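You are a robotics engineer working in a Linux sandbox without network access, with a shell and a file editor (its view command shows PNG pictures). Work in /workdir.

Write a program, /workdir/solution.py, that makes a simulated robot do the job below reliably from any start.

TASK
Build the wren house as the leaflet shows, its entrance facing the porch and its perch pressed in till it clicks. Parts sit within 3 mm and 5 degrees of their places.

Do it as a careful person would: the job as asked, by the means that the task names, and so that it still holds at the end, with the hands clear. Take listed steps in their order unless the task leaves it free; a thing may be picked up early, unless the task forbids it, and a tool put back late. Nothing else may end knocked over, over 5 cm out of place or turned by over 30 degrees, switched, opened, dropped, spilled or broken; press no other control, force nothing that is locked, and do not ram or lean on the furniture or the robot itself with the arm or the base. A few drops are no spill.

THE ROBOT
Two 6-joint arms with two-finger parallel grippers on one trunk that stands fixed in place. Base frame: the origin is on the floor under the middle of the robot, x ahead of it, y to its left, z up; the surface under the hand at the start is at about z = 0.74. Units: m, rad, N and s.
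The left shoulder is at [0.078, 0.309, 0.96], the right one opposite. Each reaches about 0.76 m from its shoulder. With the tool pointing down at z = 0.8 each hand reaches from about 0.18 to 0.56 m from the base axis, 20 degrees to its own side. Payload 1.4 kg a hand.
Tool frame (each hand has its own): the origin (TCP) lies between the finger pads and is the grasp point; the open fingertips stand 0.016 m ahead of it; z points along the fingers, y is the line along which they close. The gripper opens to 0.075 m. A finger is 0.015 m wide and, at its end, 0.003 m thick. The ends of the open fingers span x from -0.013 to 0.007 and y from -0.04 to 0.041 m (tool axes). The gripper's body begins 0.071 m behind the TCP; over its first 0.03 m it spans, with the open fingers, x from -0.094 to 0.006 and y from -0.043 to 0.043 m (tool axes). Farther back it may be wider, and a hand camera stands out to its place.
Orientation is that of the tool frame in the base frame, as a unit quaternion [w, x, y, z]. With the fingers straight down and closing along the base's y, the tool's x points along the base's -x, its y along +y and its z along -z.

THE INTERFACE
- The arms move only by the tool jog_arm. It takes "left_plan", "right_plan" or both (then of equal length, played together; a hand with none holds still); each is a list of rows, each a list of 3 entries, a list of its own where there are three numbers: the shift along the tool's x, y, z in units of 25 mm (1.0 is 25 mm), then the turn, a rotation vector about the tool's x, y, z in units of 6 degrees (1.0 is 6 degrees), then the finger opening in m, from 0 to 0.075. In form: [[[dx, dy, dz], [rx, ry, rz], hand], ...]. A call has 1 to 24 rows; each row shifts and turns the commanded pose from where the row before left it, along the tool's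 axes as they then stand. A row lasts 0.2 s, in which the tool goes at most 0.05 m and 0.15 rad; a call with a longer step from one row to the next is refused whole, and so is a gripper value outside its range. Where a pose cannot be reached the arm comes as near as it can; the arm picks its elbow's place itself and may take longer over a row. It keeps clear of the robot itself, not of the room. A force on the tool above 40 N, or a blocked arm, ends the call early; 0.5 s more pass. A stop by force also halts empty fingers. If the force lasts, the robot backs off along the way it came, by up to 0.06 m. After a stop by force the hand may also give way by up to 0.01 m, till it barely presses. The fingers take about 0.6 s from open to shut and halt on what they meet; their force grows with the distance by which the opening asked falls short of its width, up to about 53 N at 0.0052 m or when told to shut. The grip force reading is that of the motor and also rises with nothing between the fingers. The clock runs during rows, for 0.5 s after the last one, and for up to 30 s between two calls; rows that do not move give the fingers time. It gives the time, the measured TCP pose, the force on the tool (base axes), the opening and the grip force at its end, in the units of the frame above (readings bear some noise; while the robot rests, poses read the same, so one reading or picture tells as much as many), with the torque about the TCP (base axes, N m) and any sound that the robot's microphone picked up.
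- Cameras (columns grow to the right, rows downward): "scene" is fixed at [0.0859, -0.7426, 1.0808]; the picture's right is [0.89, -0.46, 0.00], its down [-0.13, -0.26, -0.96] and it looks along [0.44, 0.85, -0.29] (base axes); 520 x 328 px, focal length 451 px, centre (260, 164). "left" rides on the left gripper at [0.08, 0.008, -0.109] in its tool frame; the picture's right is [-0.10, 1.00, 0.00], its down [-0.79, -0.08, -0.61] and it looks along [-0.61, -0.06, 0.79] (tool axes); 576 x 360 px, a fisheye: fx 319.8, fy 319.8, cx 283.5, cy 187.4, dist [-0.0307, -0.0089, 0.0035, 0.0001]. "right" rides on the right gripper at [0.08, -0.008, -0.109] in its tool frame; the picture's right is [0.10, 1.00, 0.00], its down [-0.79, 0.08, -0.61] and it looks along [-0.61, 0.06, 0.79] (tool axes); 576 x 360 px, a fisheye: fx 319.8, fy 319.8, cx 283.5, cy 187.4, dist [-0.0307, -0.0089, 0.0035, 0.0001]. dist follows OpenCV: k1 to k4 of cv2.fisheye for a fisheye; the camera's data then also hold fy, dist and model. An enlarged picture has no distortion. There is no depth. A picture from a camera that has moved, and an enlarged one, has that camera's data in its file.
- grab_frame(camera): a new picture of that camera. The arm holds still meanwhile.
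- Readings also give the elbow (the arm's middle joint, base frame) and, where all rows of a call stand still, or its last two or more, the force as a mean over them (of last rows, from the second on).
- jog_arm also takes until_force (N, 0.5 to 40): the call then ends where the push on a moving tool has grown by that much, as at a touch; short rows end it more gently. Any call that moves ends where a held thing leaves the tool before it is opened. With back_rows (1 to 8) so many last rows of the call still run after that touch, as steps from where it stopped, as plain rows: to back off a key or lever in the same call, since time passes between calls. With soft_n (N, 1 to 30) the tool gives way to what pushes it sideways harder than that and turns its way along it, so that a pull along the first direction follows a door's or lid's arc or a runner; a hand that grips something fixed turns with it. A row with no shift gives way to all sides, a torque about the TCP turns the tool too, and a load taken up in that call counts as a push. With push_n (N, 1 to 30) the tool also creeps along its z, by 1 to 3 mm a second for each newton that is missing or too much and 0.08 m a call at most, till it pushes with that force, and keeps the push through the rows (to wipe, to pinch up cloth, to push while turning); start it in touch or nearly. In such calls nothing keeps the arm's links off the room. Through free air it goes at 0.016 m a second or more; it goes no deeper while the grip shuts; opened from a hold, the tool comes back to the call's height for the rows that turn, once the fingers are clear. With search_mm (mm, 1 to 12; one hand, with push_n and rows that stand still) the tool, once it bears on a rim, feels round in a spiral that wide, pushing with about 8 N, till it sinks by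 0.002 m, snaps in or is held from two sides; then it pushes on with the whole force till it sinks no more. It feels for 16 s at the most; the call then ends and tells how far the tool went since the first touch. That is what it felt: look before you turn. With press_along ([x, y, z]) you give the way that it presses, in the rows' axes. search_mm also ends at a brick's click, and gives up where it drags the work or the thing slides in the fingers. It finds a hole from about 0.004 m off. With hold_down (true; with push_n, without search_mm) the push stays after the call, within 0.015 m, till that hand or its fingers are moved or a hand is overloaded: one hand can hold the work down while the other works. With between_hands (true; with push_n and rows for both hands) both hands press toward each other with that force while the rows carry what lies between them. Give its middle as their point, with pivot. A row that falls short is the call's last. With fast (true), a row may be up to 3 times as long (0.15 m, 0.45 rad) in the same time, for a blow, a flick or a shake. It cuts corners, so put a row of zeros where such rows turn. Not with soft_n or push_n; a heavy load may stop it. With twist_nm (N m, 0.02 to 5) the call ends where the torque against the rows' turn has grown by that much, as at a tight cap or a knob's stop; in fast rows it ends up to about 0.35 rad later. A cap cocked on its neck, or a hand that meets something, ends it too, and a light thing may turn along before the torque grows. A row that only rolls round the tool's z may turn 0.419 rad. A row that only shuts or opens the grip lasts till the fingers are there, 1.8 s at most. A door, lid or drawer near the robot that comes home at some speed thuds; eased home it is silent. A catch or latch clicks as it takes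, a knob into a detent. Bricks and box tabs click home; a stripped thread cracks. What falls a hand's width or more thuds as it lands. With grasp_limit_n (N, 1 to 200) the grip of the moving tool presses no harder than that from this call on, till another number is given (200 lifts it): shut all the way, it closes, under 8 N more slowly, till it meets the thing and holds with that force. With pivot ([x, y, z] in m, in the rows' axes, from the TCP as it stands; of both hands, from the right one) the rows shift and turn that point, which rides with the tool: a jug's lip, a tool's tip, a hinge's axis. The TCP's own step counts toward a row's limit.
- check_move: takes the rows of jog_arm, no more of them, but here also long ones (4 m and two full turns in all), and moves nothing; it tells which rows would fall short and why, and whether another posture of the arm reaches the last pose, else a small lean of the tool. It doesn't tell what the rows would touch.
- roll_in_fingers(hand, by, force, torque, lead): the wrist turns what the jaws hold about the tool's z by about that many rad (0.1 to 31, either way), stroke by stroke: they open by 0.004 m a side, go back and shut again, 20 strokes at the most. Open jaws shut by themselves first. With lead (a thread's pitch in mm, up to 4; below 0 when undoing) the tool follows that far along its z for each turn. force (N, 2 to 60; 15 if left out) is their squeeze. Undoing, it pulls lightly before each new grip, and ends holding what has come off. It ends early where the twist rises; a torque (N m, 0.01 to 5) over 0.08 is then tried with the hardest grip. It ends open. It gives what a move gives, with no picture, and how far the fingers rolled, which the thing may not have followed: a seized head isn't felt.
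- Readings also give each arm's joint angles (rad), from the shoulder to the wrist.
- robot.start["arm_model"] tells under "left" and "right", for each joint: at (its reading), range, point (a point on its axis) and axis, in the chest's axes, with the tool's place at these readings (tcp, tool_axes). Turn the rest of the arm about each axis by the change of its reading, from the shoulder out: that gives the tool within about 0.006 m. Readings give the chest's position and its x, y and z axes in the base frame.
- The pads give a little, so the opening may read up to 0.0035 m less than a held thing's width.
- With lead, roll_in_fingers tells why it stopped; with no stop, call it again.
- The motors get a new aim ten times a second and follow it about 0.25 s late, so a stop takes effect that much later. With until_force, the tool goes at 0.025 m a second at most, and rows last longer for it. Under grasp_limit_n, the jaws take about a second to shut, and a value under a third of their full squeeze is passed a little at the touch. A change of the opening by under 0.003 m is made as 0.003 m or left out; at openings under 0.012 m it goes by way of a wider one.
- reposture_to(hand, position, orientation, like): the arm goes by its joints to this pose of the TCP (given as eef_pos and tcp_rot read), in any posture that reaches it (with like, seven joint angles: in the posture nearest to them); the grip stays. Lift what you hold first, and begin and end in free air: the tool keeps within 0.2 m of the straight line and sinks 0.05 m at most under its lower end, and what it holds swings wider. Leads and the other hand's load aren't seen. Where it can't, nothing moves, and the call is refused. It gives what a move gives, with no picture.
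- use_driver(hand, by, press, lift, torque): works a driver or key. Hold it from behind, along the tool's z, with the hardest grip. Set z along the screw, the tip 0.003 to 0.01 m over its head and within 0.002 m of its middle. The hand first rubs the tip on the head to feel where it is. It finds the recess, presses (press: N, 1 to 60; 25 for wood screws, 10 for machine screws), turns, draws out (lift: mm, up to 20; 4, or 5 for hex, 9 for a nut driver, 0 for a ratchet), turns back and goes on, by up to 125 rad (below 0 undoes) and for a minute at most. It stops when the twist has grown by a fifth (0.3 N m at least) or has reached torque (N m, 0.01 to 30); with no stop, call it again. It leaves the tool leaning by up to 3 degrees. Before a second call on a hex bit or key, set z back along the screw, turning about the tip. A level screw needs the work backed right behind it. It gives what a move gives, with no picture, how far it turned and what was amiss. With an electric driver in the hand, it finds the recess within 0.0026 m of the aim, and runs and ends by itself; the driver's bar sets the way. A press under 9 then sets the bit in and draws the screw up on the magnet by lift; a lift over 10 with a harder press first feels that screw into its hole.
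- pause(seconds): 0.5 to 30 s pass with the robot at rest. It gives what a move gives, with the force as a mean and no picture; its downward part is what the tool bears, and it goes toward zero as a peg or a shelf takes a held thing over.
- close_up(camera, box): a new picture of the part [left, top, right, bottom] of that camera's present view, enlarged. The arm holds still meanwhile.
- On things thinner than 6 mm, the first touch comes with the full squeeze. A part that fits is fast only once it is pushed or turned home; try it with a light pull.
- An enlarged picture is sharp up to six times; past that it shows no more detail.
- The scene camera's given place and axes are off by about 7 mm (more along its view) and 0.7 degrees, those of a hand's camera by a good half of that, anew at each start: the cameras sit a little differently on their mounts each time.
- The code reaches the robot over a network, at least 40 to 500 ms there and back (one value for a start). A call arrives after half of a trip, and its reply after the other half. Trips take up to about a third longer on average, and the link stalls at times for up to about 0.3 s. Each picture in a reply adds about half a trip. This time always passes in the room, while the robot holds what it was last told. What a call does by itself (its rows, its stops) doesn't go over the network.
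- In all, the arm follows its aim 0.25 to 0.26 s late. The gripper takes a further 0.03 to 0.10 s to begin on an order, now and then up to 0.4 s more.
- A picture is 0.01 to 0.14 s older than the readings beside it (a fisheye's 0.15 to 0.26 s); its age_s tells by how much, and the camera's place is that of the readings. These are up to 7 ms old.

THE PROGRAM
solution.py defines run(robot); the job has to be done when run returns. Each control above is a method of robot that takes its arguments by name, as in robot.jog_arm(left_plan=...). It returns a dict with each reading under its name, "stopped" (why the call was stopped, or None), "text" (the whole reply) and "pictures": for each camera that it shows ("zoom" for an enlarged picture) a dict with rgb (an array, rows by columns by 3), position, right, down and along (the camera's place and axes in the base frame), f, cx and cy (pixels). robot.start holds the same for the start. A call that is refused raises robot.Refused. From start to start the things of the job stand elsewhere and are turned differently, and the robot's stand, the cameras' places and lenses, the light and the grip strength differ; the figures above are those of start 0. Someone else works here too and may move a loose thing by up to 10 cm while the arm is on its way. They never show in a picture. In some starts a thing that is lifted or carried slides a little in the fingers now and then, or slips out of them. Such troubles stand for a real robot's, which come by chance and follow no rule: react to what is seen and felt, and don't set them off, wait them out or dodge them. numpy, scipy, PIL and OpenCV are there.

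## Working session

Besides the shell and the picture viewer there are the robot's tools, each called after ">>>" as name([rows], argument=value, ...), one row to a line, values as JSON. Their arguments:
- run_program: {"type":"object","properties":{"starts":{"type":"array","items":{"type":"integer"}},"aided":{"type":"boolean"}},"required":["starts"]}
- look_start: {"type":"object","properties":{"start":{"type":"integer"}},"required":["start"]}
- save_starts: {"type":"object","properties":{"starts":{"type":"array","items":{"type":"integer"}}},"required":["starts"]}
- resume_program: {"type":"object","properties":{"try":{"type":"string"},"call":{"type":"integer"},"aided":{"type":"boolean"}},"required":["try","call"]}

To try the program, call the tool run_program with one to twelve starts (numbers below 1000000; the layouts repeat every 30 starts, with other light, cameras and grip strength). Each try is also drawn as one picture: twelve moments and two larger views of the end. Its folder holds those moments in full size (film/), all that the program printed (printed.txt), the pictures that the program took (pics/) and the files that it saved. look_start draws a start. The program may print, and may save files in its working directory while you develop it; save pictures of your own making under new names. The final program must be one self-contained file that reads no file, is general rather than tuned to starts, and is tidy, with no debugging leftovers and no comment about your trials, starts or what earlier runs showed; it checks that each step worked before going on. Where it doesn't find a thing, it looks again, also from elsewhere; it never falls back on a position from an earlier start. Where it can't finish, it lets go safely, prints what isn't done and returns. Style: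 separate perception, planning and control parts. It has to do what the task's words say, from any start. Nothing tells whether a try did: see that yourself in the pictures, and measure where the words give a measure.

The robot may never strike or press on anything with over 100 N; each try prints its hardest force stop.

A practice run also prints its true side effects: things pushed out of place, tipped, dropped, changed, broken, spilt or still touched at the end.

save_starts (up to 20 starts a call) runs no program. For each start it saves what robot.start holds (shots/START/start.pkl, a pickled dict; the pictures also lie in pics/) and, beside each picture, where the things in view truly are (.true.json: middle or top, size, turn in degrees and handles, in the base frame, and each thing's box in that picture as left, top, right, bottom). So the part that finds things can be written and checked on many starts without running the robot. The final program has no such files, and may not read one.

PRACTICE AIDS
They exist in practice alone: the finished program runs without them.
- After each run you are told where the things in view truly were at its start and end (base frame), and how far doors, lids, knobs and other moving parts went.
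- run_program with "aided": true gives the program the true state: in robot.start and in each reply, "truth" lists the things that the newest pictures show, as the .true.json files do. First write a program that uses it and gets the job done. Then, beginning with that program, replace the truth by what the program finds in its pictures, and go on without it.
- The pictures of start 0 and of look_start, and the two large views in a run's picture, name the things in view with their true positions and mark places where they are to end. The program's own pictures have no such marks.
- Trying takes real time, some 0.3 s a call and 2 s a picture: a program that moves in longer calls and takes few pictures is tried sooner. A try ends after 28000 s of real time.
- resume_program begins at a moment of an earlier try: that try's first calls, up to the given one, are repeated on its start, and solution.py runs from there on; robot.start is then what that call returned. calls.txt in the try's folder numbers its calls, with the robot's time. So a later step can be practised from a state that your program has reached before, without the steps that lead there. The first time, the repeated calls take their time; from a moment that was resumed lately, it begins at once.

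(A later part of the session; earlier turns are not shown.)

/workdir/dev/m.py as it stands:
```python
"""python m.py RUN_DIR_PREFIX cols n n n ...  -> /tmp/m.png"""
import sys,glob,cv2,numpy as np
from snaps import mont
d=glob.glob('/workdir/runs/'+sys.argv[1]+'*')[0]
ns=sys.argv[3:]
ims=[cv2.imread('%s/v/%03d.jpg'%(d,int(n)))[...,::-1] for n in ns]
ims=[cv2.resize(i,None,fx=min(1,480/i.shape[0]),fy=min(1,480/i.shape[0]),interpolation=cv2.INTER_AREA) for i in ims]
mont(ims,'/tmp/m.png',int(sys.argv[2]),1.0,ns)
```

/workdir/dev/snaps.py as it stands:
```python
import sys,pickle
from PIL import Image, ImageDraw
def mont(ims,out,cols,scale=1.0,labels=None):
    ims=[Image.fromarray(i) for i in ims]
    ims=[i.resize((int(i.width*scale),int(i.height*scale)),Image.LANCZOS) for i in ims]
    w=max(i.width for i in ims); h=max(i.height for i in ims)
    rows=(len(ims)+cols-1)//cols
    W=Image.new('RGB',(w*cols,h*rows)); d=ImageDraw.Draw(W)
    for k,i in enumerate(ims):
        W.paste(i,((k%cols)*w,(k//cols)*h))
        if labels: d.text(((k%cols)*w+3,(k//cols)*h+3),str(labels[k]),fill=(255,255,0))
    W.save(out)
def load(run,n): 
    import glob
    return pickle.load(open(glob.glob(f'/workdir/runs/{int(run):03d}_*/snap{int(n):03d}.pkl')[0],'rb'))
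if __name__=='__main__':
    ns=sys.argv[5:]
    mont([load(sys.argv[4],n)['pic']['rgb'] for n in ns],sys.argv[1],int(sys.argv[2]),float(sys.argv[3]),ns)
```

```bash
cd /workdir; sed -n '/DELIVER wall/,$p' runs/053_start409/log.txt | grep -v "^       [lr] p\|WITHDRAW\|TAKE\|REGRIP\|DELIVER" | cut -c1-150 | sed -n '20,140p'; cd dev; python m.py 053_start409 4 22 23 24 25 26 27 28 29 30 31 32 33
```

```text
         v030r sight wall FAIL 0.91/113  
         v031r sight wall ok 0.84/96 [-2.9 -0.4  1.3 -0.3  0.3 -0.1] s1
 176.1 #96 HAND_OVER wall  grip[-40.7   0.   48.8   0.  110.    0. ]
         v032l sight wall ok 0.93/84 [ 1.9 -4.3 -2.3 -0.2 -1.   0.2] s3
         v033l sight wall ok 0.93/86 [-0.2  0.2 -0.4  0.  -0.2  0.1] s1
         v034l sight wall ok 0.93/57 [-0.3  0.4 -0.2  0.2 -0.1 -0. ] s0
 198.1 #109 HAND_OVER wall  grip[   5.5   -0.    82.9 -173.9    0.    46.6]
         v035r sight wall ok 0.85/71 [-0.5  0.1  0.5  0.   0.1 -0.6] s1
         v036r sight wall FAIL 0.97/109  
         v037r sight wall ok 0.86/102 [ 0.8 -0.1  1.5 -0.1 -0.5 -0.1] s0
 219.6 #122 HAND_OVER wall  grip[-40.7   0.   48.8   0.  110.    0. ]
         v038l sight wall ok 0.90/83 [ 0.2  1.5 -0.2  0.2  0.1 -0.1] s2
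         v039l sight wall ok 0.93/86 [ 0.7  0.3  0.2  0.2  0.1 -0. ] s2
         v040l sight wall ok 0.92/58 [-0.3  0.5 -0.5  0.2  0.5 -0.2] s1
 240.4 #135 HAND_OVER wall  grip[   2.8    0.    82.7   -0.  -165.    -0. ]
         v041r sight wall ok 0.96/100 [ 0.3  0.4 -0.4  0.1 -0.1  0.1] s0
         v042r sight wall ok 0.92/97 [ 0.8 -0.1  0.2 -0.  -0.1 -0.1] s2
         v043r sight wall ok 0.80/48 [-0.2  0.1 -0.5  0.1 -0.2 -0. ] s0
 260.1 #149 HAND_OVER wall  grip[ -0.   12.6  -8.5  69.3 -69.3  69.3]
         v044l sight wall ok 1.00/100 [ 3.2  2.3 -6.5  1.2 -2.5 -0. ] s35
         v045l sight wall ok 0.99/96 [-0.1 -0.2 -0.7 -0.1 -0.2 -0. ] s4
         v046l sight wall ok 0.80/74 [ 0.6  1.  -0.2 -2.   0.4 -0.1] s1
 283.7 #163 HAND_OVER wall  grip[ -0.   0.  82.   0. 180.   0.]
         v047r sight wall FAIL 0.60/59  
         v048r sight wall FAIL 1.00/116  
         v049r sight wall ok 0.80/81 [ 2.8 -0.2 -2.4 -0.1 -1.  -0.3] s1
 306.0 #177 HAND_OVER wall  grip[ -0.   13.6  -5.7  80.2 -80.2  61.5]
         v050l sight wall ok 0.94/92 [-3.9 -0.  -0.1  0.   0.5  0.1] s5
         v051l sight wall ok 0.98/94 [-0.2 -0.2  0.6 -0.2 -0.   0. ] s2
         v052l sight wall ok 0.87/78 [ 0.   1.2  0.4 -0.   0.1  0. ] s0
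 327.5 #191 HAND_OVER wall  grip[ -0.   0.  82.   0. 180.   0.]
         v053r sight wall ok 0.92/91 [ 1.1 -2.1 -0.   1.6  0.2 -0.9] s14
         v054r sight wall ok 0.93/113 [ 0.1  0.8 -0.3  0.8 -0.3  0.2] s6
         v055r sight wall ok 0.83/82 [-0.7  0.1 -1.2  0.  -0.1  0.1] s0
 348.8 #204 HAND_OVER wall  grip[ -0.   13.6  -5.7  80.2 -80.2  61.5]
         v056l sight wall ok 0.99/97 [-0.6 -3.1 -0.  -0.3 -0.   0.1] s7
         v057l sight wall ok 0.98/94 [ 0.5 -0.3  0.2 -0.  -0.1  0.1] s2
         v058l sight wall ok 0.97/87 [ 0.1  0.1  0.4 -0.2 -0.3  0.1] s0
 367.6 #217 HAND_OVER wall  grip[   2.8    0.    82.7   -0.  -165.    -0. ]
         v059r sight wall ok 0.88/105 [ 0.  -0.8 -0.8 -0.   0.1  0. ] s1
         v060r sight wall ok 0.80/97 [-0.   0.9 -0.4  0.  -0.1 -0.1] s3
         v061r sight wall ok 0.80/48 [-1.4 -0.4 -0.7 -0.2  0.3 -0.2] s0
 388.5 #230 HAND_OVER wall  grip[ -0.   12.6  -8.5  69.3 -69.3  69.3]
         v062l sight wall ok 1.00/94 [-0.2 -1.2  3.  -0.2  0.1  0.2] s7
         v063l sight wall ok 0.99/97 [ 1.2 -1.2  0.2  0.  -0.1  0.1] s13
         v064l sight wall ok 1.00/90 [-0.  -0.  -0.2  0.1  0.7  0.1] s1
 415.8 #251 HAND_OVER wall  grip[   2.8    0.    82.7   -0.  -165.    -0. ]
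         v065r sight wall ok 0.87/103 [ 1.5 -1.5 -0.3 -0.3  0.  -0.3] s4
         v066r sight wall ok 0.80/94 [ 0.   0.8  0.1  0.1 -0.   0. ] s1
         v067r sight wall ok 0.76/44 [-1.1 -0.2 -0.6 -0.2  0.  -0.1] s0
 441.7 #269 HAND_OVER wall  grip[ -0.   12.6  -8.5  69.3 -69.3  69.3]
         v068l sight wall ok 0.96/93 [ 0.7 -1.5  0.6 -0.1  0.   0. ] s4
         v069l sight wall ok 1.00/96 [ 0.4 -0.3 -0.   0.   0.1  0.1] s2
         v070l sight wall ok 0.99/90 [-0.1  0.2 -0.6 -0.   0.1  0. ] s0
 462.9 #283 HAND_OVER wall  grip[ -0.   0.  82.   0. 180.   0.]
         v071r sight wall ok 0.99/101 [ 0.9 -1.5 -0.2  0.3 -0.2  0.1] s4
         v072r sight wall ok 0.82/123 [-0.7  0.3 -0.3 -0.2  0.   0. ] s4
         v073r sight wall ok 0.81/81 [-0.6 -0.3 -0.1 -0.3 -0.   0.1] s0
 483.6 #296 HAND_OVER wall  grip[  41.    -0.    42.2 -109.6    0.   142.8]
         v074l sight wall ok 0.98/59 [ 0.1  0.9  0.1  0.2  0.  -0. ] s1
         v075l sight wall ok 0.96/121 [ 0.6 -0.2  0.1  0.  -0.4 -0.2] s2
         v076l sight wall ok 0.93/90 [ 0.8 -0.5 -1.  -0.3 -0.5  0.1] s0
 506.3 #309 HAND_OVER wall  grip[ -0.   0.  82.   0. 180.   0.]
         v077r sight wall ok 1.00/79 [ 0.2 -1.4  0.3 -0.3  0.  -0.1] s2
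         v078r sight wall ok 0.92/119 [-0.6 -0.5  0.5 -0.   0.3  0.1] s1
         v079r sight wall ok 0.87/87 [-0.6 -0.2 -0.7 -0.2  0.3 -0.1] s0
 527.8 #322 HAND_OVER wall  grip[ -0.   12.6  -8.5  69.3 -69.3  69.3]
         v080l sight wall ok 1.00/95 [-0.6 -0.   1.1 -0.   0.   0.1] s1
         v081l sight wall ok 0.99/95 [ 0.1  0.2 -0.2  0.1  0.   0.1] s1
         v082l sight wall ok 1.00/91 [ 0.   0.5 -0.1  0.3  0.2  0.3] s0
 549.3 #335 HAND_OVER wall  grip[ -0.   0.  82.   0. 180.   0.]
         v083r sight wall ok 0.90/125 [-0.2 -0.7 -0.6 -0.   0.  -0.4] s2
         v084r sight wall ok 0.96/137 [-0.2  1.2 -0.3  0.1  0.  -0. ] s4
         v085r sight wall ok 0.89/90 [-0.6 -0.2 -0.5 -0.2 -0.2 -0.1] s0
 574.1 #352 HAND_OVER wall  grip[ -0.   12.6  -8.5  69.3 -69.3  69.3]
         v086l sight wall ok 0.91/86 [-0.8 -0.6  0.3 -0.1  0.3 -0. ] s1
         v087l sight wall ok 1.00/96 [-0.4 -0.5  0.  -0.   0.1 -0. ] s2
         v088l sight wall ok 1.00/90 [-0.3  0.4  0.   0.3 -0.4  0.1] s1
 595.4 #366 HAND_OVER wall  grip[   2.8    0.    82.7   -0.  -165.    -0. ]
         v089r sight wall ok 0.89/108 [ 0.1 -1.1 -0.6 -0.6  0.1 -0. ] s1
         v090r sight wall ok 0.87/105 [-0.9  0.  -0.5 -0.   0.1  0.1] s3
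         v091r sight wall ok 0.88/53 [-0.8 -0.  -0.1 -0.   0.3 -0.1] s0
 618.1 #381 HAND_OVER wall  grip[ -0.   12.6  -8.5  69.3 -69.3  69.3]
         v092l sight wall ok 0.99/96 [-1.1  0.1 -0.1  0.   0.1 -0. ] s1
         v093l sight wall ok 0.98/94 [-0.3 -0.2  0.3 -0.   0.   0. ] s1
 639.6 #394 FINISH 
 639.6 #394 SET_ASIDE wall
 639.6 #394 LAY_DOWN wall  
 647.5 #398 RELEASE wall
         v095l sight wall FAIL 0.31/29  
!! the wall is not seen where it should be
!! Not in place: wall, wall, entrance gable, roof panel, roof panel, ridge beam, perch.
errors {'left': array([-0.6,  0.5, -0.7,  1.2, -1. ,  2. ,  0. ,  0. ,  0. ,  1. ,  1. ,  0. ]), 'right': array([ 0.1,  0.4, -0.9, -0.4, -0.3,  2.4,  
```

View /tmp/m.png

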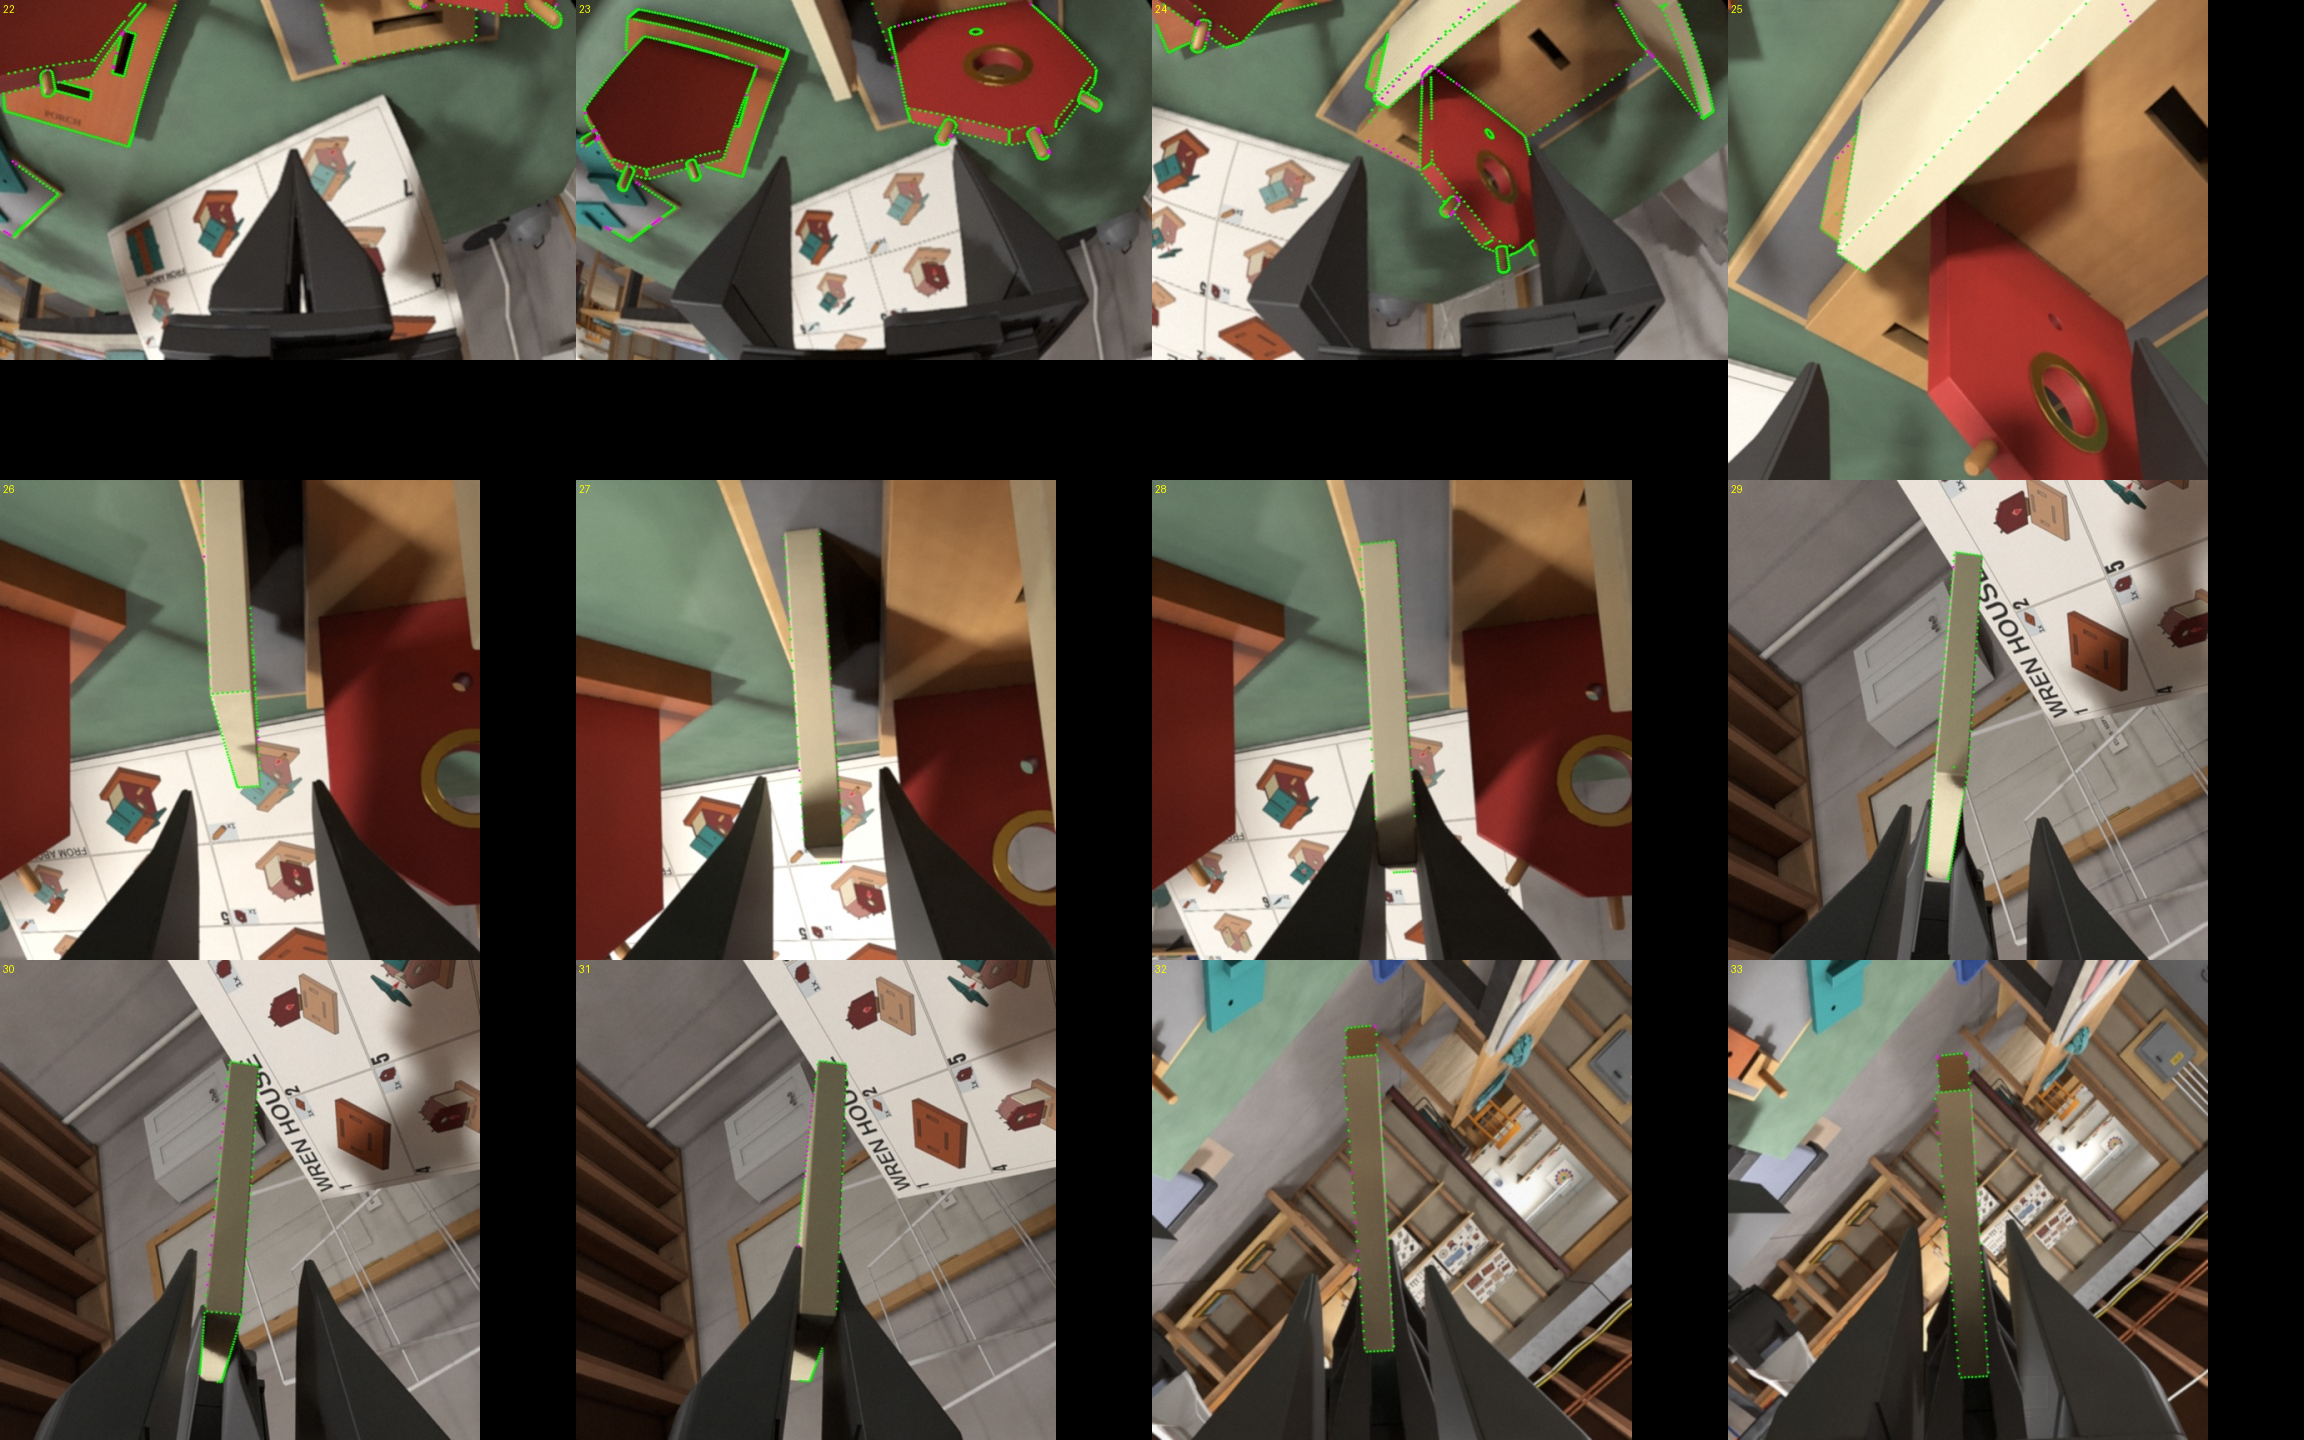

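```bash
cd /workdir; sed -n 95,261p src/e_reach.py
```

```text
def hand_spheres():
    """Spheres round the hand: centres with the fingers shut, radii with room to spare, and their finger's side."""
    rows = []
    for side in (-1, 1):
        for z in (16, 12, 6, -2, -12, -24, -36, -48, -61):
            back, thick = (np.interp(-z, -FINGER[:, 0], FINGER[:, k]) for k in (1, 2))
            spare = np.interp(-z, (-6, 60), (1.2, 4))
            for x in np.linspace(back, 6, 2 + int((6 - back) / (10 + 3 * spare))):
                rows += [(x, side * (spare - 1.2), z, spare, side), (x, side * thick, z, spare, side)]
    rows += [(x, y, -83, 17, 0) for x in (-86, -58, -30, -2) for y in (-38, 0, 38)]
    rows += [(-44, 0, -125, 38, 0)] + [(x, 0, -112, r, 0) for x, r in ((0, 12), (25, 12), (50, 13), (82, 25))]
    rows = np.array(rows, float)
    return rows[:, :3] * MM, rows[:, 3] * MM, rows[:, 4]


HAND_CENTRES, HAND_RADII, HAND_SIDES = hand_spheres()


def hand_centres(tools, gaps):
    opened = np.multiply.outer(np.broadcast_to(gaps, len(tools)) / 2, np.outer(HAND_SIDES, (0, 1, 0)))
    return apply(tools, HAND_CENTRES + opened)


def clearance(centres, radii, bodies, cap=0.02):
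    """For each row of spheres, its least distance to the bodies, a list of (shape, pose), up to cap."""
    radii = np.broadcast_to(radii, centres.shape[1])
    least = np.full(len(centres), cap)
    lo, hi = (centres - radii[:, None]).min(1) - cap, (centres + radii[:, None]).max(1) + cap
    for shape, T in bodies:
        corners = apply(T, shape.vertices)
        near = np.flatnonzero(((lo < corners.max(0)) & (hi > corners.min(0))).all(1))
        local = apply(inv(T), centres[near])
        outside = np.linalg.norm(local - np.clip(local, shape.lo, shape.hi), axis=2)
        row, column = np.nonzero(outside < radii + cap)
        if len(row):
            inside = np.min([(local[row, column] @ p[:, :3].T + p[:, 3]).max(1) for p in shape.solids], axis=0)
            distance = np.where(outside[row, column] > 0, np.maximum(inside, outside[row, column]), inside)
            np.minimum.at(least, near[row], distance - radii[column])
    return least


class Grips:
    """The ways to take a part: in its frame, the tool's poses when it holds it and when the open fingers enter; the
    widths held, the openings before, and costs. Those that cost RESCUE or more are meant for a part that has fallen."""

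    RESCUE = 6.0

    def __init__(self, shape, rows):
        tools, entries, widths, openings, costs = (np.array(column) for column in zip(*rows))
        keep = (clearance(hand_centres(tools, (widths + 3) * MM), HAND_RADII, [(shape, SAME)]) > 0) | (shape is FLOOR)
        self.tools, self.entries, self.costs = tools[keep], entries[keep], costs[keep]
        self.widths, self.openings = widths[keep] * MM, openings[keep] * MM


# Headings with the fingers closing along a part's y, and along its x; the tilts that are tried
ALONG, ACROSS, TILTS = (0, 180), (90, -90), (-45, -35, -25, -12, 0, 12, 24, 34)


def pinches(x, y, tip, headings, tilts, width, opening, cost=0.0, rest=SAME, best=0):
    """Rows for Grips with the tool from above a thing that lies as rest does, its pads at x, y and its lowest point
    at the height tip. A tilt raises the camera's side, and costs the more the farther it is from the best one."""
    rows = []
    for heading, tilt in product(headings, tilts):
        T = turn("z", heading) @ DOWN @ turn("y", tilt)
        ends = apply(T, np.array([(6, 0, 16), (-5, 0, 16), (-8.5, 0, 12)]) * MM)
        T[:3, 3] = np.array([x, y, tip]) * MM - np.r_[apply(T, (0, 0, 0.011))[:2], ends[:, 2].min()]
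        rows.append((inv(rest) @ T, inv(rest) @ T, width, opening, cost + 0.3 * ((tilt - best) / 40) ** 2))
    return rows


def rim_pinches(shape, upright, angles, headings, width):
    """Rows for Grips on the faces of a flat part, from these sides of it; upright puts its faces toward +y and -y."""
    rows = []
    for angle, x in product(angles, (-25, 0, 25)):
        rest = turn("y", angle) @ upright
        top = apply(rest, shape.vertices)[:, 2].max() / MM
        rows += pinches(x, 0, top - 20, headings, (-45, -15, 20), width, 30, Grips.RESCUE + abs(x) / 60, rest)
    return rows


def panel_scoops():
    """Rows for Grips on a panel that lies on its cleat, too wide for the fingers: one of them slides under its rim at a
    slant, and the panel tips up to that slant as they shut."""
    rows, opening = [], 44
    spots = [*product((0, 180), (-56, -28, 0, 28, 56)), *product((90, 270), (-22, 0, 22))]
    ways = [*product((24, 33, 42, 50), [0]), *product((24, 36), (-28, 28))]
    for (heading, y), (slant, yaw), roll in product(spots, ways, (0, 180)):
        rest = turn("z", heading) @ RESTS[PANEL][1]
        rim = inv(rest) @ shift(apply(rest, PANEL.corners[0])[:, 0].min() / MM, y, 12) @ turn("z", yaw)
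        level = turn("z", 90) @ turn("x", 90) @ turn("z", roll)
        under = (10.5 - 4.7 * np.cos(np.radians(slant))) / np.sin(np.radians(slant))
        entry = turn("y", slant) @ shift(under - 16, 0, opening / 2 - 2.2) @ level
        tool = shift(-inv(entry)[2, 3] / MM, 0, 4) @ level
        cost = Grips.RESCUE + (slant + abs(yaw) / 2 + abs(y) / 6) / 15 + heading % 180 / 90
        rows.append((rim @ tool, rim @ entry, 8, opening, cost))
    return rows


def board_grips(shape):
    """By the faces; a gable also by its top peg; when lying flat, by that peg or by the ends of the tab."""
    sides = (0, 180) if shape is ENTRANCE else (0,)
    spots = [(0, 66), (-24, 66), (24, 66)] if shape is WALL else [(0, 99), (-24, 93), (24, 93), (-42, 72), (42, 72)]
    rows = [row for x, tip in spots for row in pinches(x, 0, tip, sides, range(-60, 46, 15), 10, 34, abs(x) / 60)]
    rows += rim_pinches(shape, shift(z=-45), (90, 180, 270), sides, 10)
    tab = 40 if shape is WALL else 56
    ends = [(-8.5, tab, 0.0), (-11.5, tab, 0.5)]
    if shape is not WALL:
        rows += pinches(0, 0, RIDGE + 1.6, np.add(sides, 90), (-35, -25, -15), 6, 26, 1.2)
        ends += [(RIDGE + 8.5, 6, 0.5)]
    for side, (z, width, cost) in product(sides, ends):
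        for tip, more in ((1.6, 0), (4, 1.5)):
            rows += pinches(0, -z, tip, ACROSS, range(-45, 46, 15), width, min(width + 16, 75),
                            Grips.RESCUE + cost + more, RESTS[shape][0] @ turn("z", side))
    return rows


def panel_grips():
    """By the sides or the ends of the cleat; when it has fallen, by the rim."""
    rows = [row for x in (-22, -4, 8) for row in pinches(x, 0, 10.3, ALONG, TILTS, 14, 34, abs(x) / 80)]
    rows += pinches(-9, 0, 10.3, ACROSS, TILTS[:-1], 60, 75, 0.5)
    return rows + rim_pinches(PANEL, turn("x", 90) @ shift(z=-4), (0, 90, 180, 270), ALONG, 8) + panel_scoops()


def beam_grips():
    """By the long edges; when it lies upside down, also by the keel."""
    rows = [row for y in (-25, 0, 25) for row in pinches(0, y, 9, [90], TILTS, 46, 64, abs(y) / 80)]
    for y, (tip, width) in product((-45, 45), ((1.6, 46), (10, 22))):
        rows += pinches(0, y, tip, [90], TILTS, width, width + 18, Grips.RESCUE, RESTS[BEAM][1])
    return rows


def perch_grips():
    """By the thick part, best from behind; or by the two ends."""
    rows = pinches(-17, 0, -4.4, [180], (26, 32, 37, 45, 52), 12, 26, best=35)
    for x, opening, cost in ((-17, 26, 0.3), (-7, 20, 0.8), (-29, 20, 0.8)):
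        rows += pinches(x, 0, -4.4, ALONG, (-40, -20, 0), 12, opening, cost)
    return rows + pinches(-13.5, 0, -4.4, ACROSS, (-35, -20, 0), 45, 56, 1)


def floor_grips():
    """With one finger in a slot and the other at the edge next to it."""
    webs = ((-65.25, 0, ACROSS, 19.5), (65.25, 0, ACROSS, 19.5), (0, 62.75, ALONG, 14.5), (0, -77.75, ALONG, 44.5))
    return [row for x, y, headings, width in webs
            for row in pinches(x, y, -12, headings, (-35, -20, 0), width, width + 7.5, width / 300, best=35)]


def finished_house(*but):
    """(shape, pose) of the floor and of all that goes on it but for these shapes, in the floor's frame."""
    return [(FLOOR, SAME)] + [(shape, place) for shape in PLACES if shape not in but for place in PLACES[shape]]


def backing_poses():
    """Tool poses, in the floor's frame, with the shut fingers just behind the plain gable, opposite the perch."""
    turns = [turn("z", swing) @ turn("x", 90 + slant) @ turn("z", roll)
             for swing in (-50, -25, 0, 25, 50) for slant in (20, 32, 44, 56) for roll in range(0, 360, 30)]
    tools = shift(0, 57, PERCH_HEIGHT) @ np.array(turns) @ shift(z=-16)
    back = shift(y=5) @ tools
    ground = [(WORKTOP, shift(-500, 0, -BENCH - 18))]
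    return tools[clearance(hand_centres(back, 0.0), HAND_RADII, finished_house() + ground) > 0]


GRIPS = {shape: Grips(shape, rows) for shape, rows in [
    (PANEL, panel_grips()), (BEAM, beam_grips()), (PERCH, perch_grips()), (FLOOR, floor_grips()),
    *((board, board_grips(board)) for board in BOARDS)]}
BACKINGS = backing_poses()
```

```bash
cd /workdir; for s in 415 431 433; do echo "== $s"; n=$(grep -n "DROP" runs/053_start$s/log.txt | tail -1 | cut -d: -f1); sed -n "$((n-6)),\$p" runs/053_start$s/log.txt | grep -v "WITHDRAW\|sight tray\|sight rack" | cut -c1-170 | head -48; done
```

```text
== 415
       r p[ 371.8 -219.8  775.6] lag[ 0.4 -0.2  0.1  0.   0.2  0. ] F[1.3 0.9 3.5] gap 13.2   
       r p[ 370.7 -220.1  806.8] lag[ 0.6  0.8  0.9 -0.1  0.   0. ] F[ 0.4  0.5 -3. ] gap 13.2   
 368.7 #201 DELIVER roof panel
       r p[223.8 131.4 931.8] lag[ 2.4  0.8  0.3  0.2 -0.  -0.3] F[0.4 0.  0.3] gap 13.2   
       r p[223.7 131.4 931.6] lag[ 2.5  0.8  0.5  0.2  0.  -0.3] F[-0.1  0.   0.3] gap 13.2   
   => DROP roof panel [231.2 131.9 905.2]
       r p[223.7 131.6 931.1] lag[ 0.3  0.2  0.4 -0.   0.   0.1] F[ 0.2 -0.3  0.1] gap 25.2   
       r p[223.6 131.5 931.3] lag[-0.1 -0.  -0.2  0.1  0.   0.1] F[0.3 0.4 0.5] gap 25.2   
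       r p[223.8 131.7 929.8] lag[ 0.7  0.2  1.4 -0.1 -0.1 -0. ] F[0.2 1.6 0.7] gap 0.0   
!! the roof panel slipped out of the fingers
 380.8 #206 FIND roof panel
         v060r sight floor ok 0.88/444 [-0.8 -0.4  0.3 -0.   0.1 -0.1] s1
         v060r search roof panel FAIL 0.82/40  
       r p[239.4 105.3 919.1] lag[-0.5  0.6 -1.2 -0.3 -0.2  0.1] F[ 2.1  1.9 -0.6] gap 0.0   
       r p[239.1 105.8 920.4] lag[ 0.9  0.2 -1.1  0.   0.2  0. ] F[-0.5 -0.5 -0.7] gap 74.9   
         v061r sight floor ok 0.87/532 [ 0.4 -1.4  0.2 -0.2 -0.  -0. ] s3
         v061r search roof panel ok 0.87/131 [-39.1   3.5  30.1  -2.3 -83.8   0.2] s-1
         v062r sight roof panel ok 0.85/138 [-0.   0.2  0.1  0.2  0.   0.3] s0
 390.5 #211 FETCH roof panel
 390.5 #211 TAKE roof panel grip[   2.3   -0.    26.8 -171.7    0.    54.1]
       r p[ 242.9 -410.4 1005.3] lag[ 2.7 -0.5 -0.3  0.3  0.3 -0. ] F[-0.1 -0.1 -0.2] gap 74.9   
       l p[ 243.4  411.5 1005.8] lag[ 0.3  0.5 -0.1 -0.2  0.1 -0.1] F[0.1 0.4 0.5] gap 33.6   
       l p[ 398.1 -105.4  806.8] lag[-1.1  1.   1.9 -0.  -0.3 -0.1] F[0.1 0.8 0.2] gap 33.6   
         v063l sight roof panel ok 0.87/219 [ 0.4 -0.3  2.1  0.1  0.1  0.2] s10
       l p[396.  -99.  778.4] lag[ 4.8 -1.  -0.  -0.1  0.4 -0. ] F[-0.5 -0.2  0.7] gap 33.6   
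         v064l sight roof panel ok 0.93/226 [-0.3  0.9  0.5  0.2  0.1 -0.1] s7
       l p[ 396.9 -102.4  776.4] lag[ 0.3  0.1 -0.6  0.1 -0.2  0. ] F[-1.2  1.2  0. ] gap 33.6   
       l p[ 396.2 -103.3  776.6] lag[-0.9 -0.6  0.3  0.1  0.  -0. ] F[-1.7  1.9  0.3] gap 13.0   
       l p[ 395.3 -102.9  795.8] lag[ 0.9 -0.9  0.5  0.1 -0.1  0.1] F[ 2.3 -1.  -0.7] gap 13.0   
 417.1 #220 DELIVER roof panel
       l p[371.5 125.  908.4] lag[-0.5 -1.  -1.4 -0.3  0.   0.2] F[-1.9  0.7 -1.5] gap 13.0   
         v065l sight floor ok 0.71/182 [-0.4  0.5 -0.1  0.1  0.  -0.1] s1
         v065l sight roof panel ok 0.87/199 [ 0.8 -0.   0.1 -0.1 -0.3  0. ] s0
 422.4 #222 WATCH right roof panel
       r p[ 441.4  -21.2 1048.3] lag[ 0.4  1.6 -0.5 -0.1  0.1  0.2] F[-2.7 -1.  -1.4] gap 74.9   
         v066r sight floor ok 0.90/499 [ 1.3  2.1 -1.2  0.2 -0.2 -0.1] s5
         v066r sight roof panel ok 0.89/164 [-0.   0.1 -0.  -0.1  0.4  0.1] s1
         v067l sight floor ok 0.73/186 [-0.   0.2  0.   0.  -0.  -0. ] s1
         v067l sight roof panel ok 0.89/203 [ 0.1 -0.   0.1  0.  -0.4 -0. ] s0
       l p[365.2 125.7 896.1] lag[ 0.2 -0.5  0.7  0.2  0.3 -0.2] F[ 1.7 -0.8 -0.6] gap 13.0   
 429.9 #226 INSERT  
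         v068r sight floor ok 0.86/476 [ 0.2  0.3 -0.3  0.  -0.1 -0. ] s5
         v068r sight roof panel ok 0.90/162 [ 0.3  0.2 -0.6 -0.1  0.3 -0. ] s3
         v069l sight floor ok 0.78/152 [ 0.   0.5  0.   0.1 -0.   0. ] s1
         v069l sight roof panel ok 0.89/202 [-0.   0.   0.4  0.  -0.3  0. ] s3
       l p[363.  126.5 893.7] lag[ 0.9  0.3  0.7 -0.2 -0.1  0.3] F[ 2.8  0.1 -0.4] gap 13.0   
       l p[355.4 125.8 883.5] lag[-0.8 -0.4 -2.2  0.4 -0.3  0.1] F[ 3.3 -0.7  2. ] gap 13.0 U  
   => depth 11.4 of 12 offsets [ 0.   0.6 -0.   0.6  0.6  0.6]
== 431
       r p[ 499.9 -358.9  775.2] lag[ 0.1 -0.7  0.   0.3  0.1 -0. ] F[-3.   0.1  1.6] gap 13.0   
       r p[ 501.3 -359.1  805.4] lag[-1.6  0.5  1.6  0.  -0.   0. ] F[ 2.9 -1.3 -0.3] gap 13.0   
 345.9 #204 DELIVER roof panel
       r p[318.1  41.9 975.3] lag[-2.3  0.6 -4.6 -0.6  0.  -0.3] F[0.1 2.3 0.3] gap 13.0   
       r p[315.3  43.1 968.3] lag[ 4.2 -0.2 -0.8  0.4  0.2 -0.6] F[-0.3  0.  -0.4] gap 13.0   
   => DROP roof panel [333.2  37.7 949.5]
       r p[315.3  43.6 968.5] lag[ 0.1  0.5 -0.2 -0.1  0.1  0.1] F[0.3 0.4 0.2] gap 25.1   heard: thud
       r p[315.3  43.6 968.5] lag[-0.  0.  0. -0. -0.  0.] F[0.  0.3 0.2] gap 25.1   heard: thud
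       r p[315.7  44.2 968.8] lag[-0.3  0.7 -0.1 -0.  -0.   0.1] F[-0.5 -1.6 -0.6] gap 0.0   
!! the roof panel slipped out of the fingers
 358.3 #209 FIND roof panel
         v063r sight floor ok 0.70/311 [ 1.3 -1.1  0.3 -0.1 -0.1  0.2] s3
         v063r search roof panel FAIL 0.98/59  
       r p[267.4 -14.3 901.8] lag[ 0.3 -0.5  1.4  0.1 -0.1  0.2] F[ 0.5 -1.4 -0.7] gap 0.0   
       r p[267.  -14.4 901.7] lag[ 0.   0.4  0.1 -0.2 -0.  -0.2] F[-0.1  0.2 -0.2] gap 74.8   
         v064r sight floor ok 0.92/437 [-0.5 -4.5  1.5 -0.5  0.   0.3] s16
       r p[252.3  10.8 891.8] lag[ 1.9 -1.3 -1.1  0.1 -0.1 -0.2] F[0.7 1.7 0.4] gap 74.8   
         v065r sight floor ok 0.91/345 [-0.7 -1.3  0.8 -0.2  0.   0. ] s7
       r p[257.6  60.1 892.5] lag[ 0.6 -0.5 -1.4  0.1 -0.1 -0. ] F[0.8 0.4 1.9] gap 74.8   
         v066r sight floor ok 0.92/378 [-0.3 -0.7  0.6 -0.2  0.  -0.2] s2
         v066r search roof panel FAIL 0.86/65  
       r p[296.7  39.  904. ] lag[-0.4 -1.3  0.7 -0.   0.1  0.1] F[0.3 0.1 0.2] gap 74.8   
         v067r sight floor ok 0.84/358 [ 0.2 -1.   0.5 -0.2  0.   0. ] s2
         v067r search roof panel FAIL 1.00/34  
       r p[ 334.6 -112.9  880.6] lag[-1.  -1.1 -2.1  0.2  0.1  0.3] F[ 0.3 -0.2  0.9] gap 74.8   
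         v068r sight floor ok 0.96/394 [-0.1  1.3 -0.6  0.2 -0.1 -0.1] s3
       r p[ 352.  -110.   918.5] lag[-0.5  1.8  1.3  0.  -0.4 -0.2] F[-0.3  0.4 -0.8] gap 74.8   
         v069r sight floor ok 0.92/443 [ 0.4  0.4 -0.2  0.1 -0.1  0.1] s4
         v069r search roof panel FAIL 0.60/107  
       r p[296.9 -46.6 904. ] lag[ 3.6 -0.9 -1.  -0.  -0.1 -0.2] F[-0.9 -1.4 -1. ] gap 74.8   
         v070r sight floor ok 0.93/500 [-1.7 -0.   0.5 -0.   0.2 -0.1] s8
       r p[428.3 -71.3 895.5] lag[ 1.4  0.7 -1.4 -0.1 -0.2  0.3] F[-1.1 -1.2 -0.3] gap 74.8   
         v071r sight floor ok 0.95/424 [ 0.7  0.3 -0.5  0.1 -0.1  0. ] s2
       r p[ 335.3 -132.5  893.9] lag[-1.2 -1.5  0.3 -0.1 -0.1 -0.5] F[0.7 1.3 0.1] gap 74.8   
         v072r sight floor ok 0.93/399 [ 0.  -0.   0.3 -0.  -0.  -0. ] s2
       r p[337.1 -22.  902.9] lag[ 1.7  1.6 -1.4 -0.3 -0.   0.2] F[-2.3 -1.2 -1.1] gap 74.8   
         v073r sight floor ok 0.78/386 [ 1.6  0.3  0.2  0.  -0.2  0.1] s2
       r p[ 304.2 -103.1  894.3] lag[-0.4 -1.9  0.4  0.2  0.1  0.4] F[1.4 0.5 0.5] gap 74.8   
         v074r sight floor ok 0.94/415 [-0.  -0.1  0.4 -0.   0.   0. ] s2
       r p[392.5 -40.1 894.9] lag[ 0.7  1.8 -0.5 -0.4 -0.   0. ] F[-2.  -1.4 -0.2] gap 74.8   
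         v075r sight floor ok 0.88/384 [ 0.6  0.6 -0.3  0.1 -0.1  0.1] s2
       r p[ 331.8 -140.8  862.5] lag[-0.5  1.6 -2.3 -0.3 -0.2  0.1] F[ 0.1  0.3 -0.1] gap 74.8   
         v076r sight floor ok 0.95/173 [ 0.8 -0.5  0.6 -0.1 -0.1  0.1] s3
         v076r search roof panel FAIL 0.80/74  
       r p[373.8  56.3 905.2] lag[-1.5 -1.8 -0.3 -0.3 -0.2  0.2] F[-2.  -2.7 -1.1] gap 74.8   
         v077r sight floor ok 0.84/370 [ 0.3  0.2 -0.1  0.  -0.   0. ] s0
         v077r search roof panel FAIL 0.65/44  
!! the roof panel is not to be found
== 433
       r p[ 249.2 -302.6  767.1] lag[ 0.2  1.4  0.4 -0.2 -0.  -0.3] F[1.1 0.5 1. ] gap 10.7   
       r p[ 250.2 -301.4  796.2] lag[-2.9 -0.3  1.4  0.2 -0.7  0.3] F[ 0.5 -0.2 -1.6] gap 10.7   
 389.1 #255 DELIVER perch
       r p[341.3 -56.5 801.8] lag[-19.8 -23.1 -17.5   4.2  -6.2  -8.8] F[ 0.2 -0.5  0.4] gap 10.7   
       r p[348.3 -22.  804.8] lag[-1.   1.   0.2  0.1 -0.1  0.1] F[-1.3 -1.6  1.3] gap 10.7   
   => DROP perch [339.4  -1.5 792.4]
       r p[348.6 -21.4 804.6] lag[ 0.2  0.6  0.4 -0.   0.2  0.2] F[-0.9 -0.6  0.5] gap 22.8   
       r p[348.6 -21.4 804.6] lag[ 0. -0. -0. -0.  0. -0.] F[-1.4 -0.6  0.8] gap 22.8   
       r p[348.2 -21.  804.3] lag[ 0.2 -0.2  0.5 -0.1  0.2 -0.1] F[-0.7 -0.5  1. ] gap 0.0   
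!! the perch slipped out of the fingers
       r p[346.6 -21.7 808.2] lag[ 0.3 -0.6 -0.   0.1  0.   0.1] F[ 1.3  1.1 -0.3] gap 0.0   
 401.2 #261 FIND perch
         v085r sight floor ok 0.89/311 [ 0.9  0.8 -0.4  0.   0.1 -0.1] s5
         v085r search perch FAIL 0.96/76  
       r p[ 348.4 -120.2  883.1] lag[ 0.3  0.6 -0.9  0.1  0.1  0.4] F[-0.9 -0.7 -1.1] gap 0.0   
       r p[ 348.6 -120.1  883.1] lag[-0.2 -0.1  0.   0.  -0.2 -0.1] F[ 0.4  0.1 -0.4] gap 75.0   
         v086r sight floor ok 0.91/699 [-0.5 -0.2 -0.5 -0.1  0.1 -0. ] s1
         v086r search perch ok 0.97/72 [ -5.1 -10.5 -20.3  14.8   2.9 -31.4] s-1
         v087r sight perch ok 0.86/56 [-0.2 -0.5  0.  -0.  -0.  -1. ] s1
 408.7 #266 FETCH perch
 408.7 #266 NUDGE perch
!! the perch can be neither taken nor pushed
 408.7 #266 FIND perch
       r p[374.1 -99.  897.5] lag[ 0.3  0.5  1.1 -0.2 -0.1 -0. ] F[-0.6 -1.1  0.4] gap 75.0   
         v088r sight floor ok 0.86/662 [ 0.4 -0.8 -0.1 -0.1 -0.1  0. ] s4
         v088r search perch ok 0.91/93 [-17.5   6.4   7.9 -81.   21.9  21.5] s-1
         v089r sight perch ok 0.90/85 [ 1.9  0.  -0.2 -0.4 -0.8 -1.6] s1
 413.9 #269 FETCH perch
 413.9 #269 TAKE perch grip[ -25.7   -2.5    9.4 -149.4    9.6  -72.9]
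       r p[374.  -99.1 897.7] lag[ 0.4 -0.6 -0.1  0.2  0.2  0. ] F[-0.9 -0.8  0.1] gap 26.0   
       r p[ 374.3 -104.7  786.9] lag[ 0.2 -0.9  0.4 -0.  -0.2 -0.4] F[ 0.2  1.1 -1. ] gap 26.0   
!! the perch is not seen where it should be
       r p[ 366.9 -113.2  794. ] lag[-0.  -0.1 -1.  -0.1  0.5  0.1] F[-0.5  0.3 -0.9] gap 26.0   
 424.2 #273 FIND perch
         v091r sight floor ok 0.88/80 [-1.6  0.1 -3.6  0.1  0.8 -0.2] s18
         v091r search perch FAIL 0.97/32  
       r p[ 349.2 -121.6  882.6] lag[-0.5 -0.4 -0.6 -0.1 -0.3 -0.2] F[1.3 0.6 0.1] gap 26.0   
       r p[ 349.4 -121.5  883.8] lag[-0.8 -0.1 -0.9  0.2  0.2 -0.1] F[ 0.7  0.9 -0.2] gap 74.6   
         v092r sight floor ok 0.91/697 [ 0.5 -0.6 -0.1 -0.1 -0.  -0.1] s1
         v092r search perch ok 0.97/72 [ 17.2  -1.6  -6.2  81.2 -20.6 -20.1] s-1
         v093r sight perch ok 0.95/62 [-0.2 -0.5  0.  -0.  -0.  -1. ] s1
 431.5 #278 FETCH perch
 431.5 #278 NUDGE perch
!! the perch can be neither taken nor pushed
 431.5 #278 FIND perch
       r p[275.8 -65.2 886.1] lag[ 2.7  1.2  0.1  0.3  0.5 -0.1] F[-0.4  0.5 -0.5] gap 74.6   
         v094r sight floor ok 0.86/648 [ 0.7 -0.5  0.1 -0.1 -0.1 -0. ] s2
         v094r search perch ok 0.91/73 [ -2.3  -8.6  -0.   -0.   -0.  -15.9] s-1
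```

```bash
cd /workdir; python - <<'EOF'
import cv2,glob,numpy as np
ims=[]
for s in (415,431,433):
    fs=sorted(glob.glob(f'runs/053_start{s}/film/*')); print([f.split('/')[-1] for f in fs])
    for f in fs[-2:]:
        im=cv2.imread(f); ims.append(cv2.resize(im,(800,int(800*im.shape[0]/im.shape[1]))))
h=max(i.shape[0] for i in ims); ims=[np.pad(i,((0,h-i.shape[0]),(0,0),(0,0))) for i in ims]
cv2.imwrite('/tmp/m.png',np.vstack([np.hstack(ims[k:k+2]) for k in (0,2,4)]))
EOF
```

```text
['00_0s.png', '01_24s.png', '02_76s.png', '03_105s.png', '04_136s.png', '05_175s.png', '06_210s.png', '07_270s.png', '08_337s.png', '09_422s.png', '10_532s.png', '11_637s.png']
['00_0s.png', '01_47s.png', '02_84s.png', '03_113s.png', '04_169s.png', '05_213s.png', '06_295s.png', '07_372s.png', '08_535s.png', '09_679s.png', '10_909s.png', '11_960s.png']
['00_0s.png', '01_42s.png', '02_67s.png', '03_89s.png', '04_120s.png', '05_151s.png', '06_179s.png', '07_234s.png', '08_293s.png', '09_364s.png', '10_454s.png', '11_541s.png']
```

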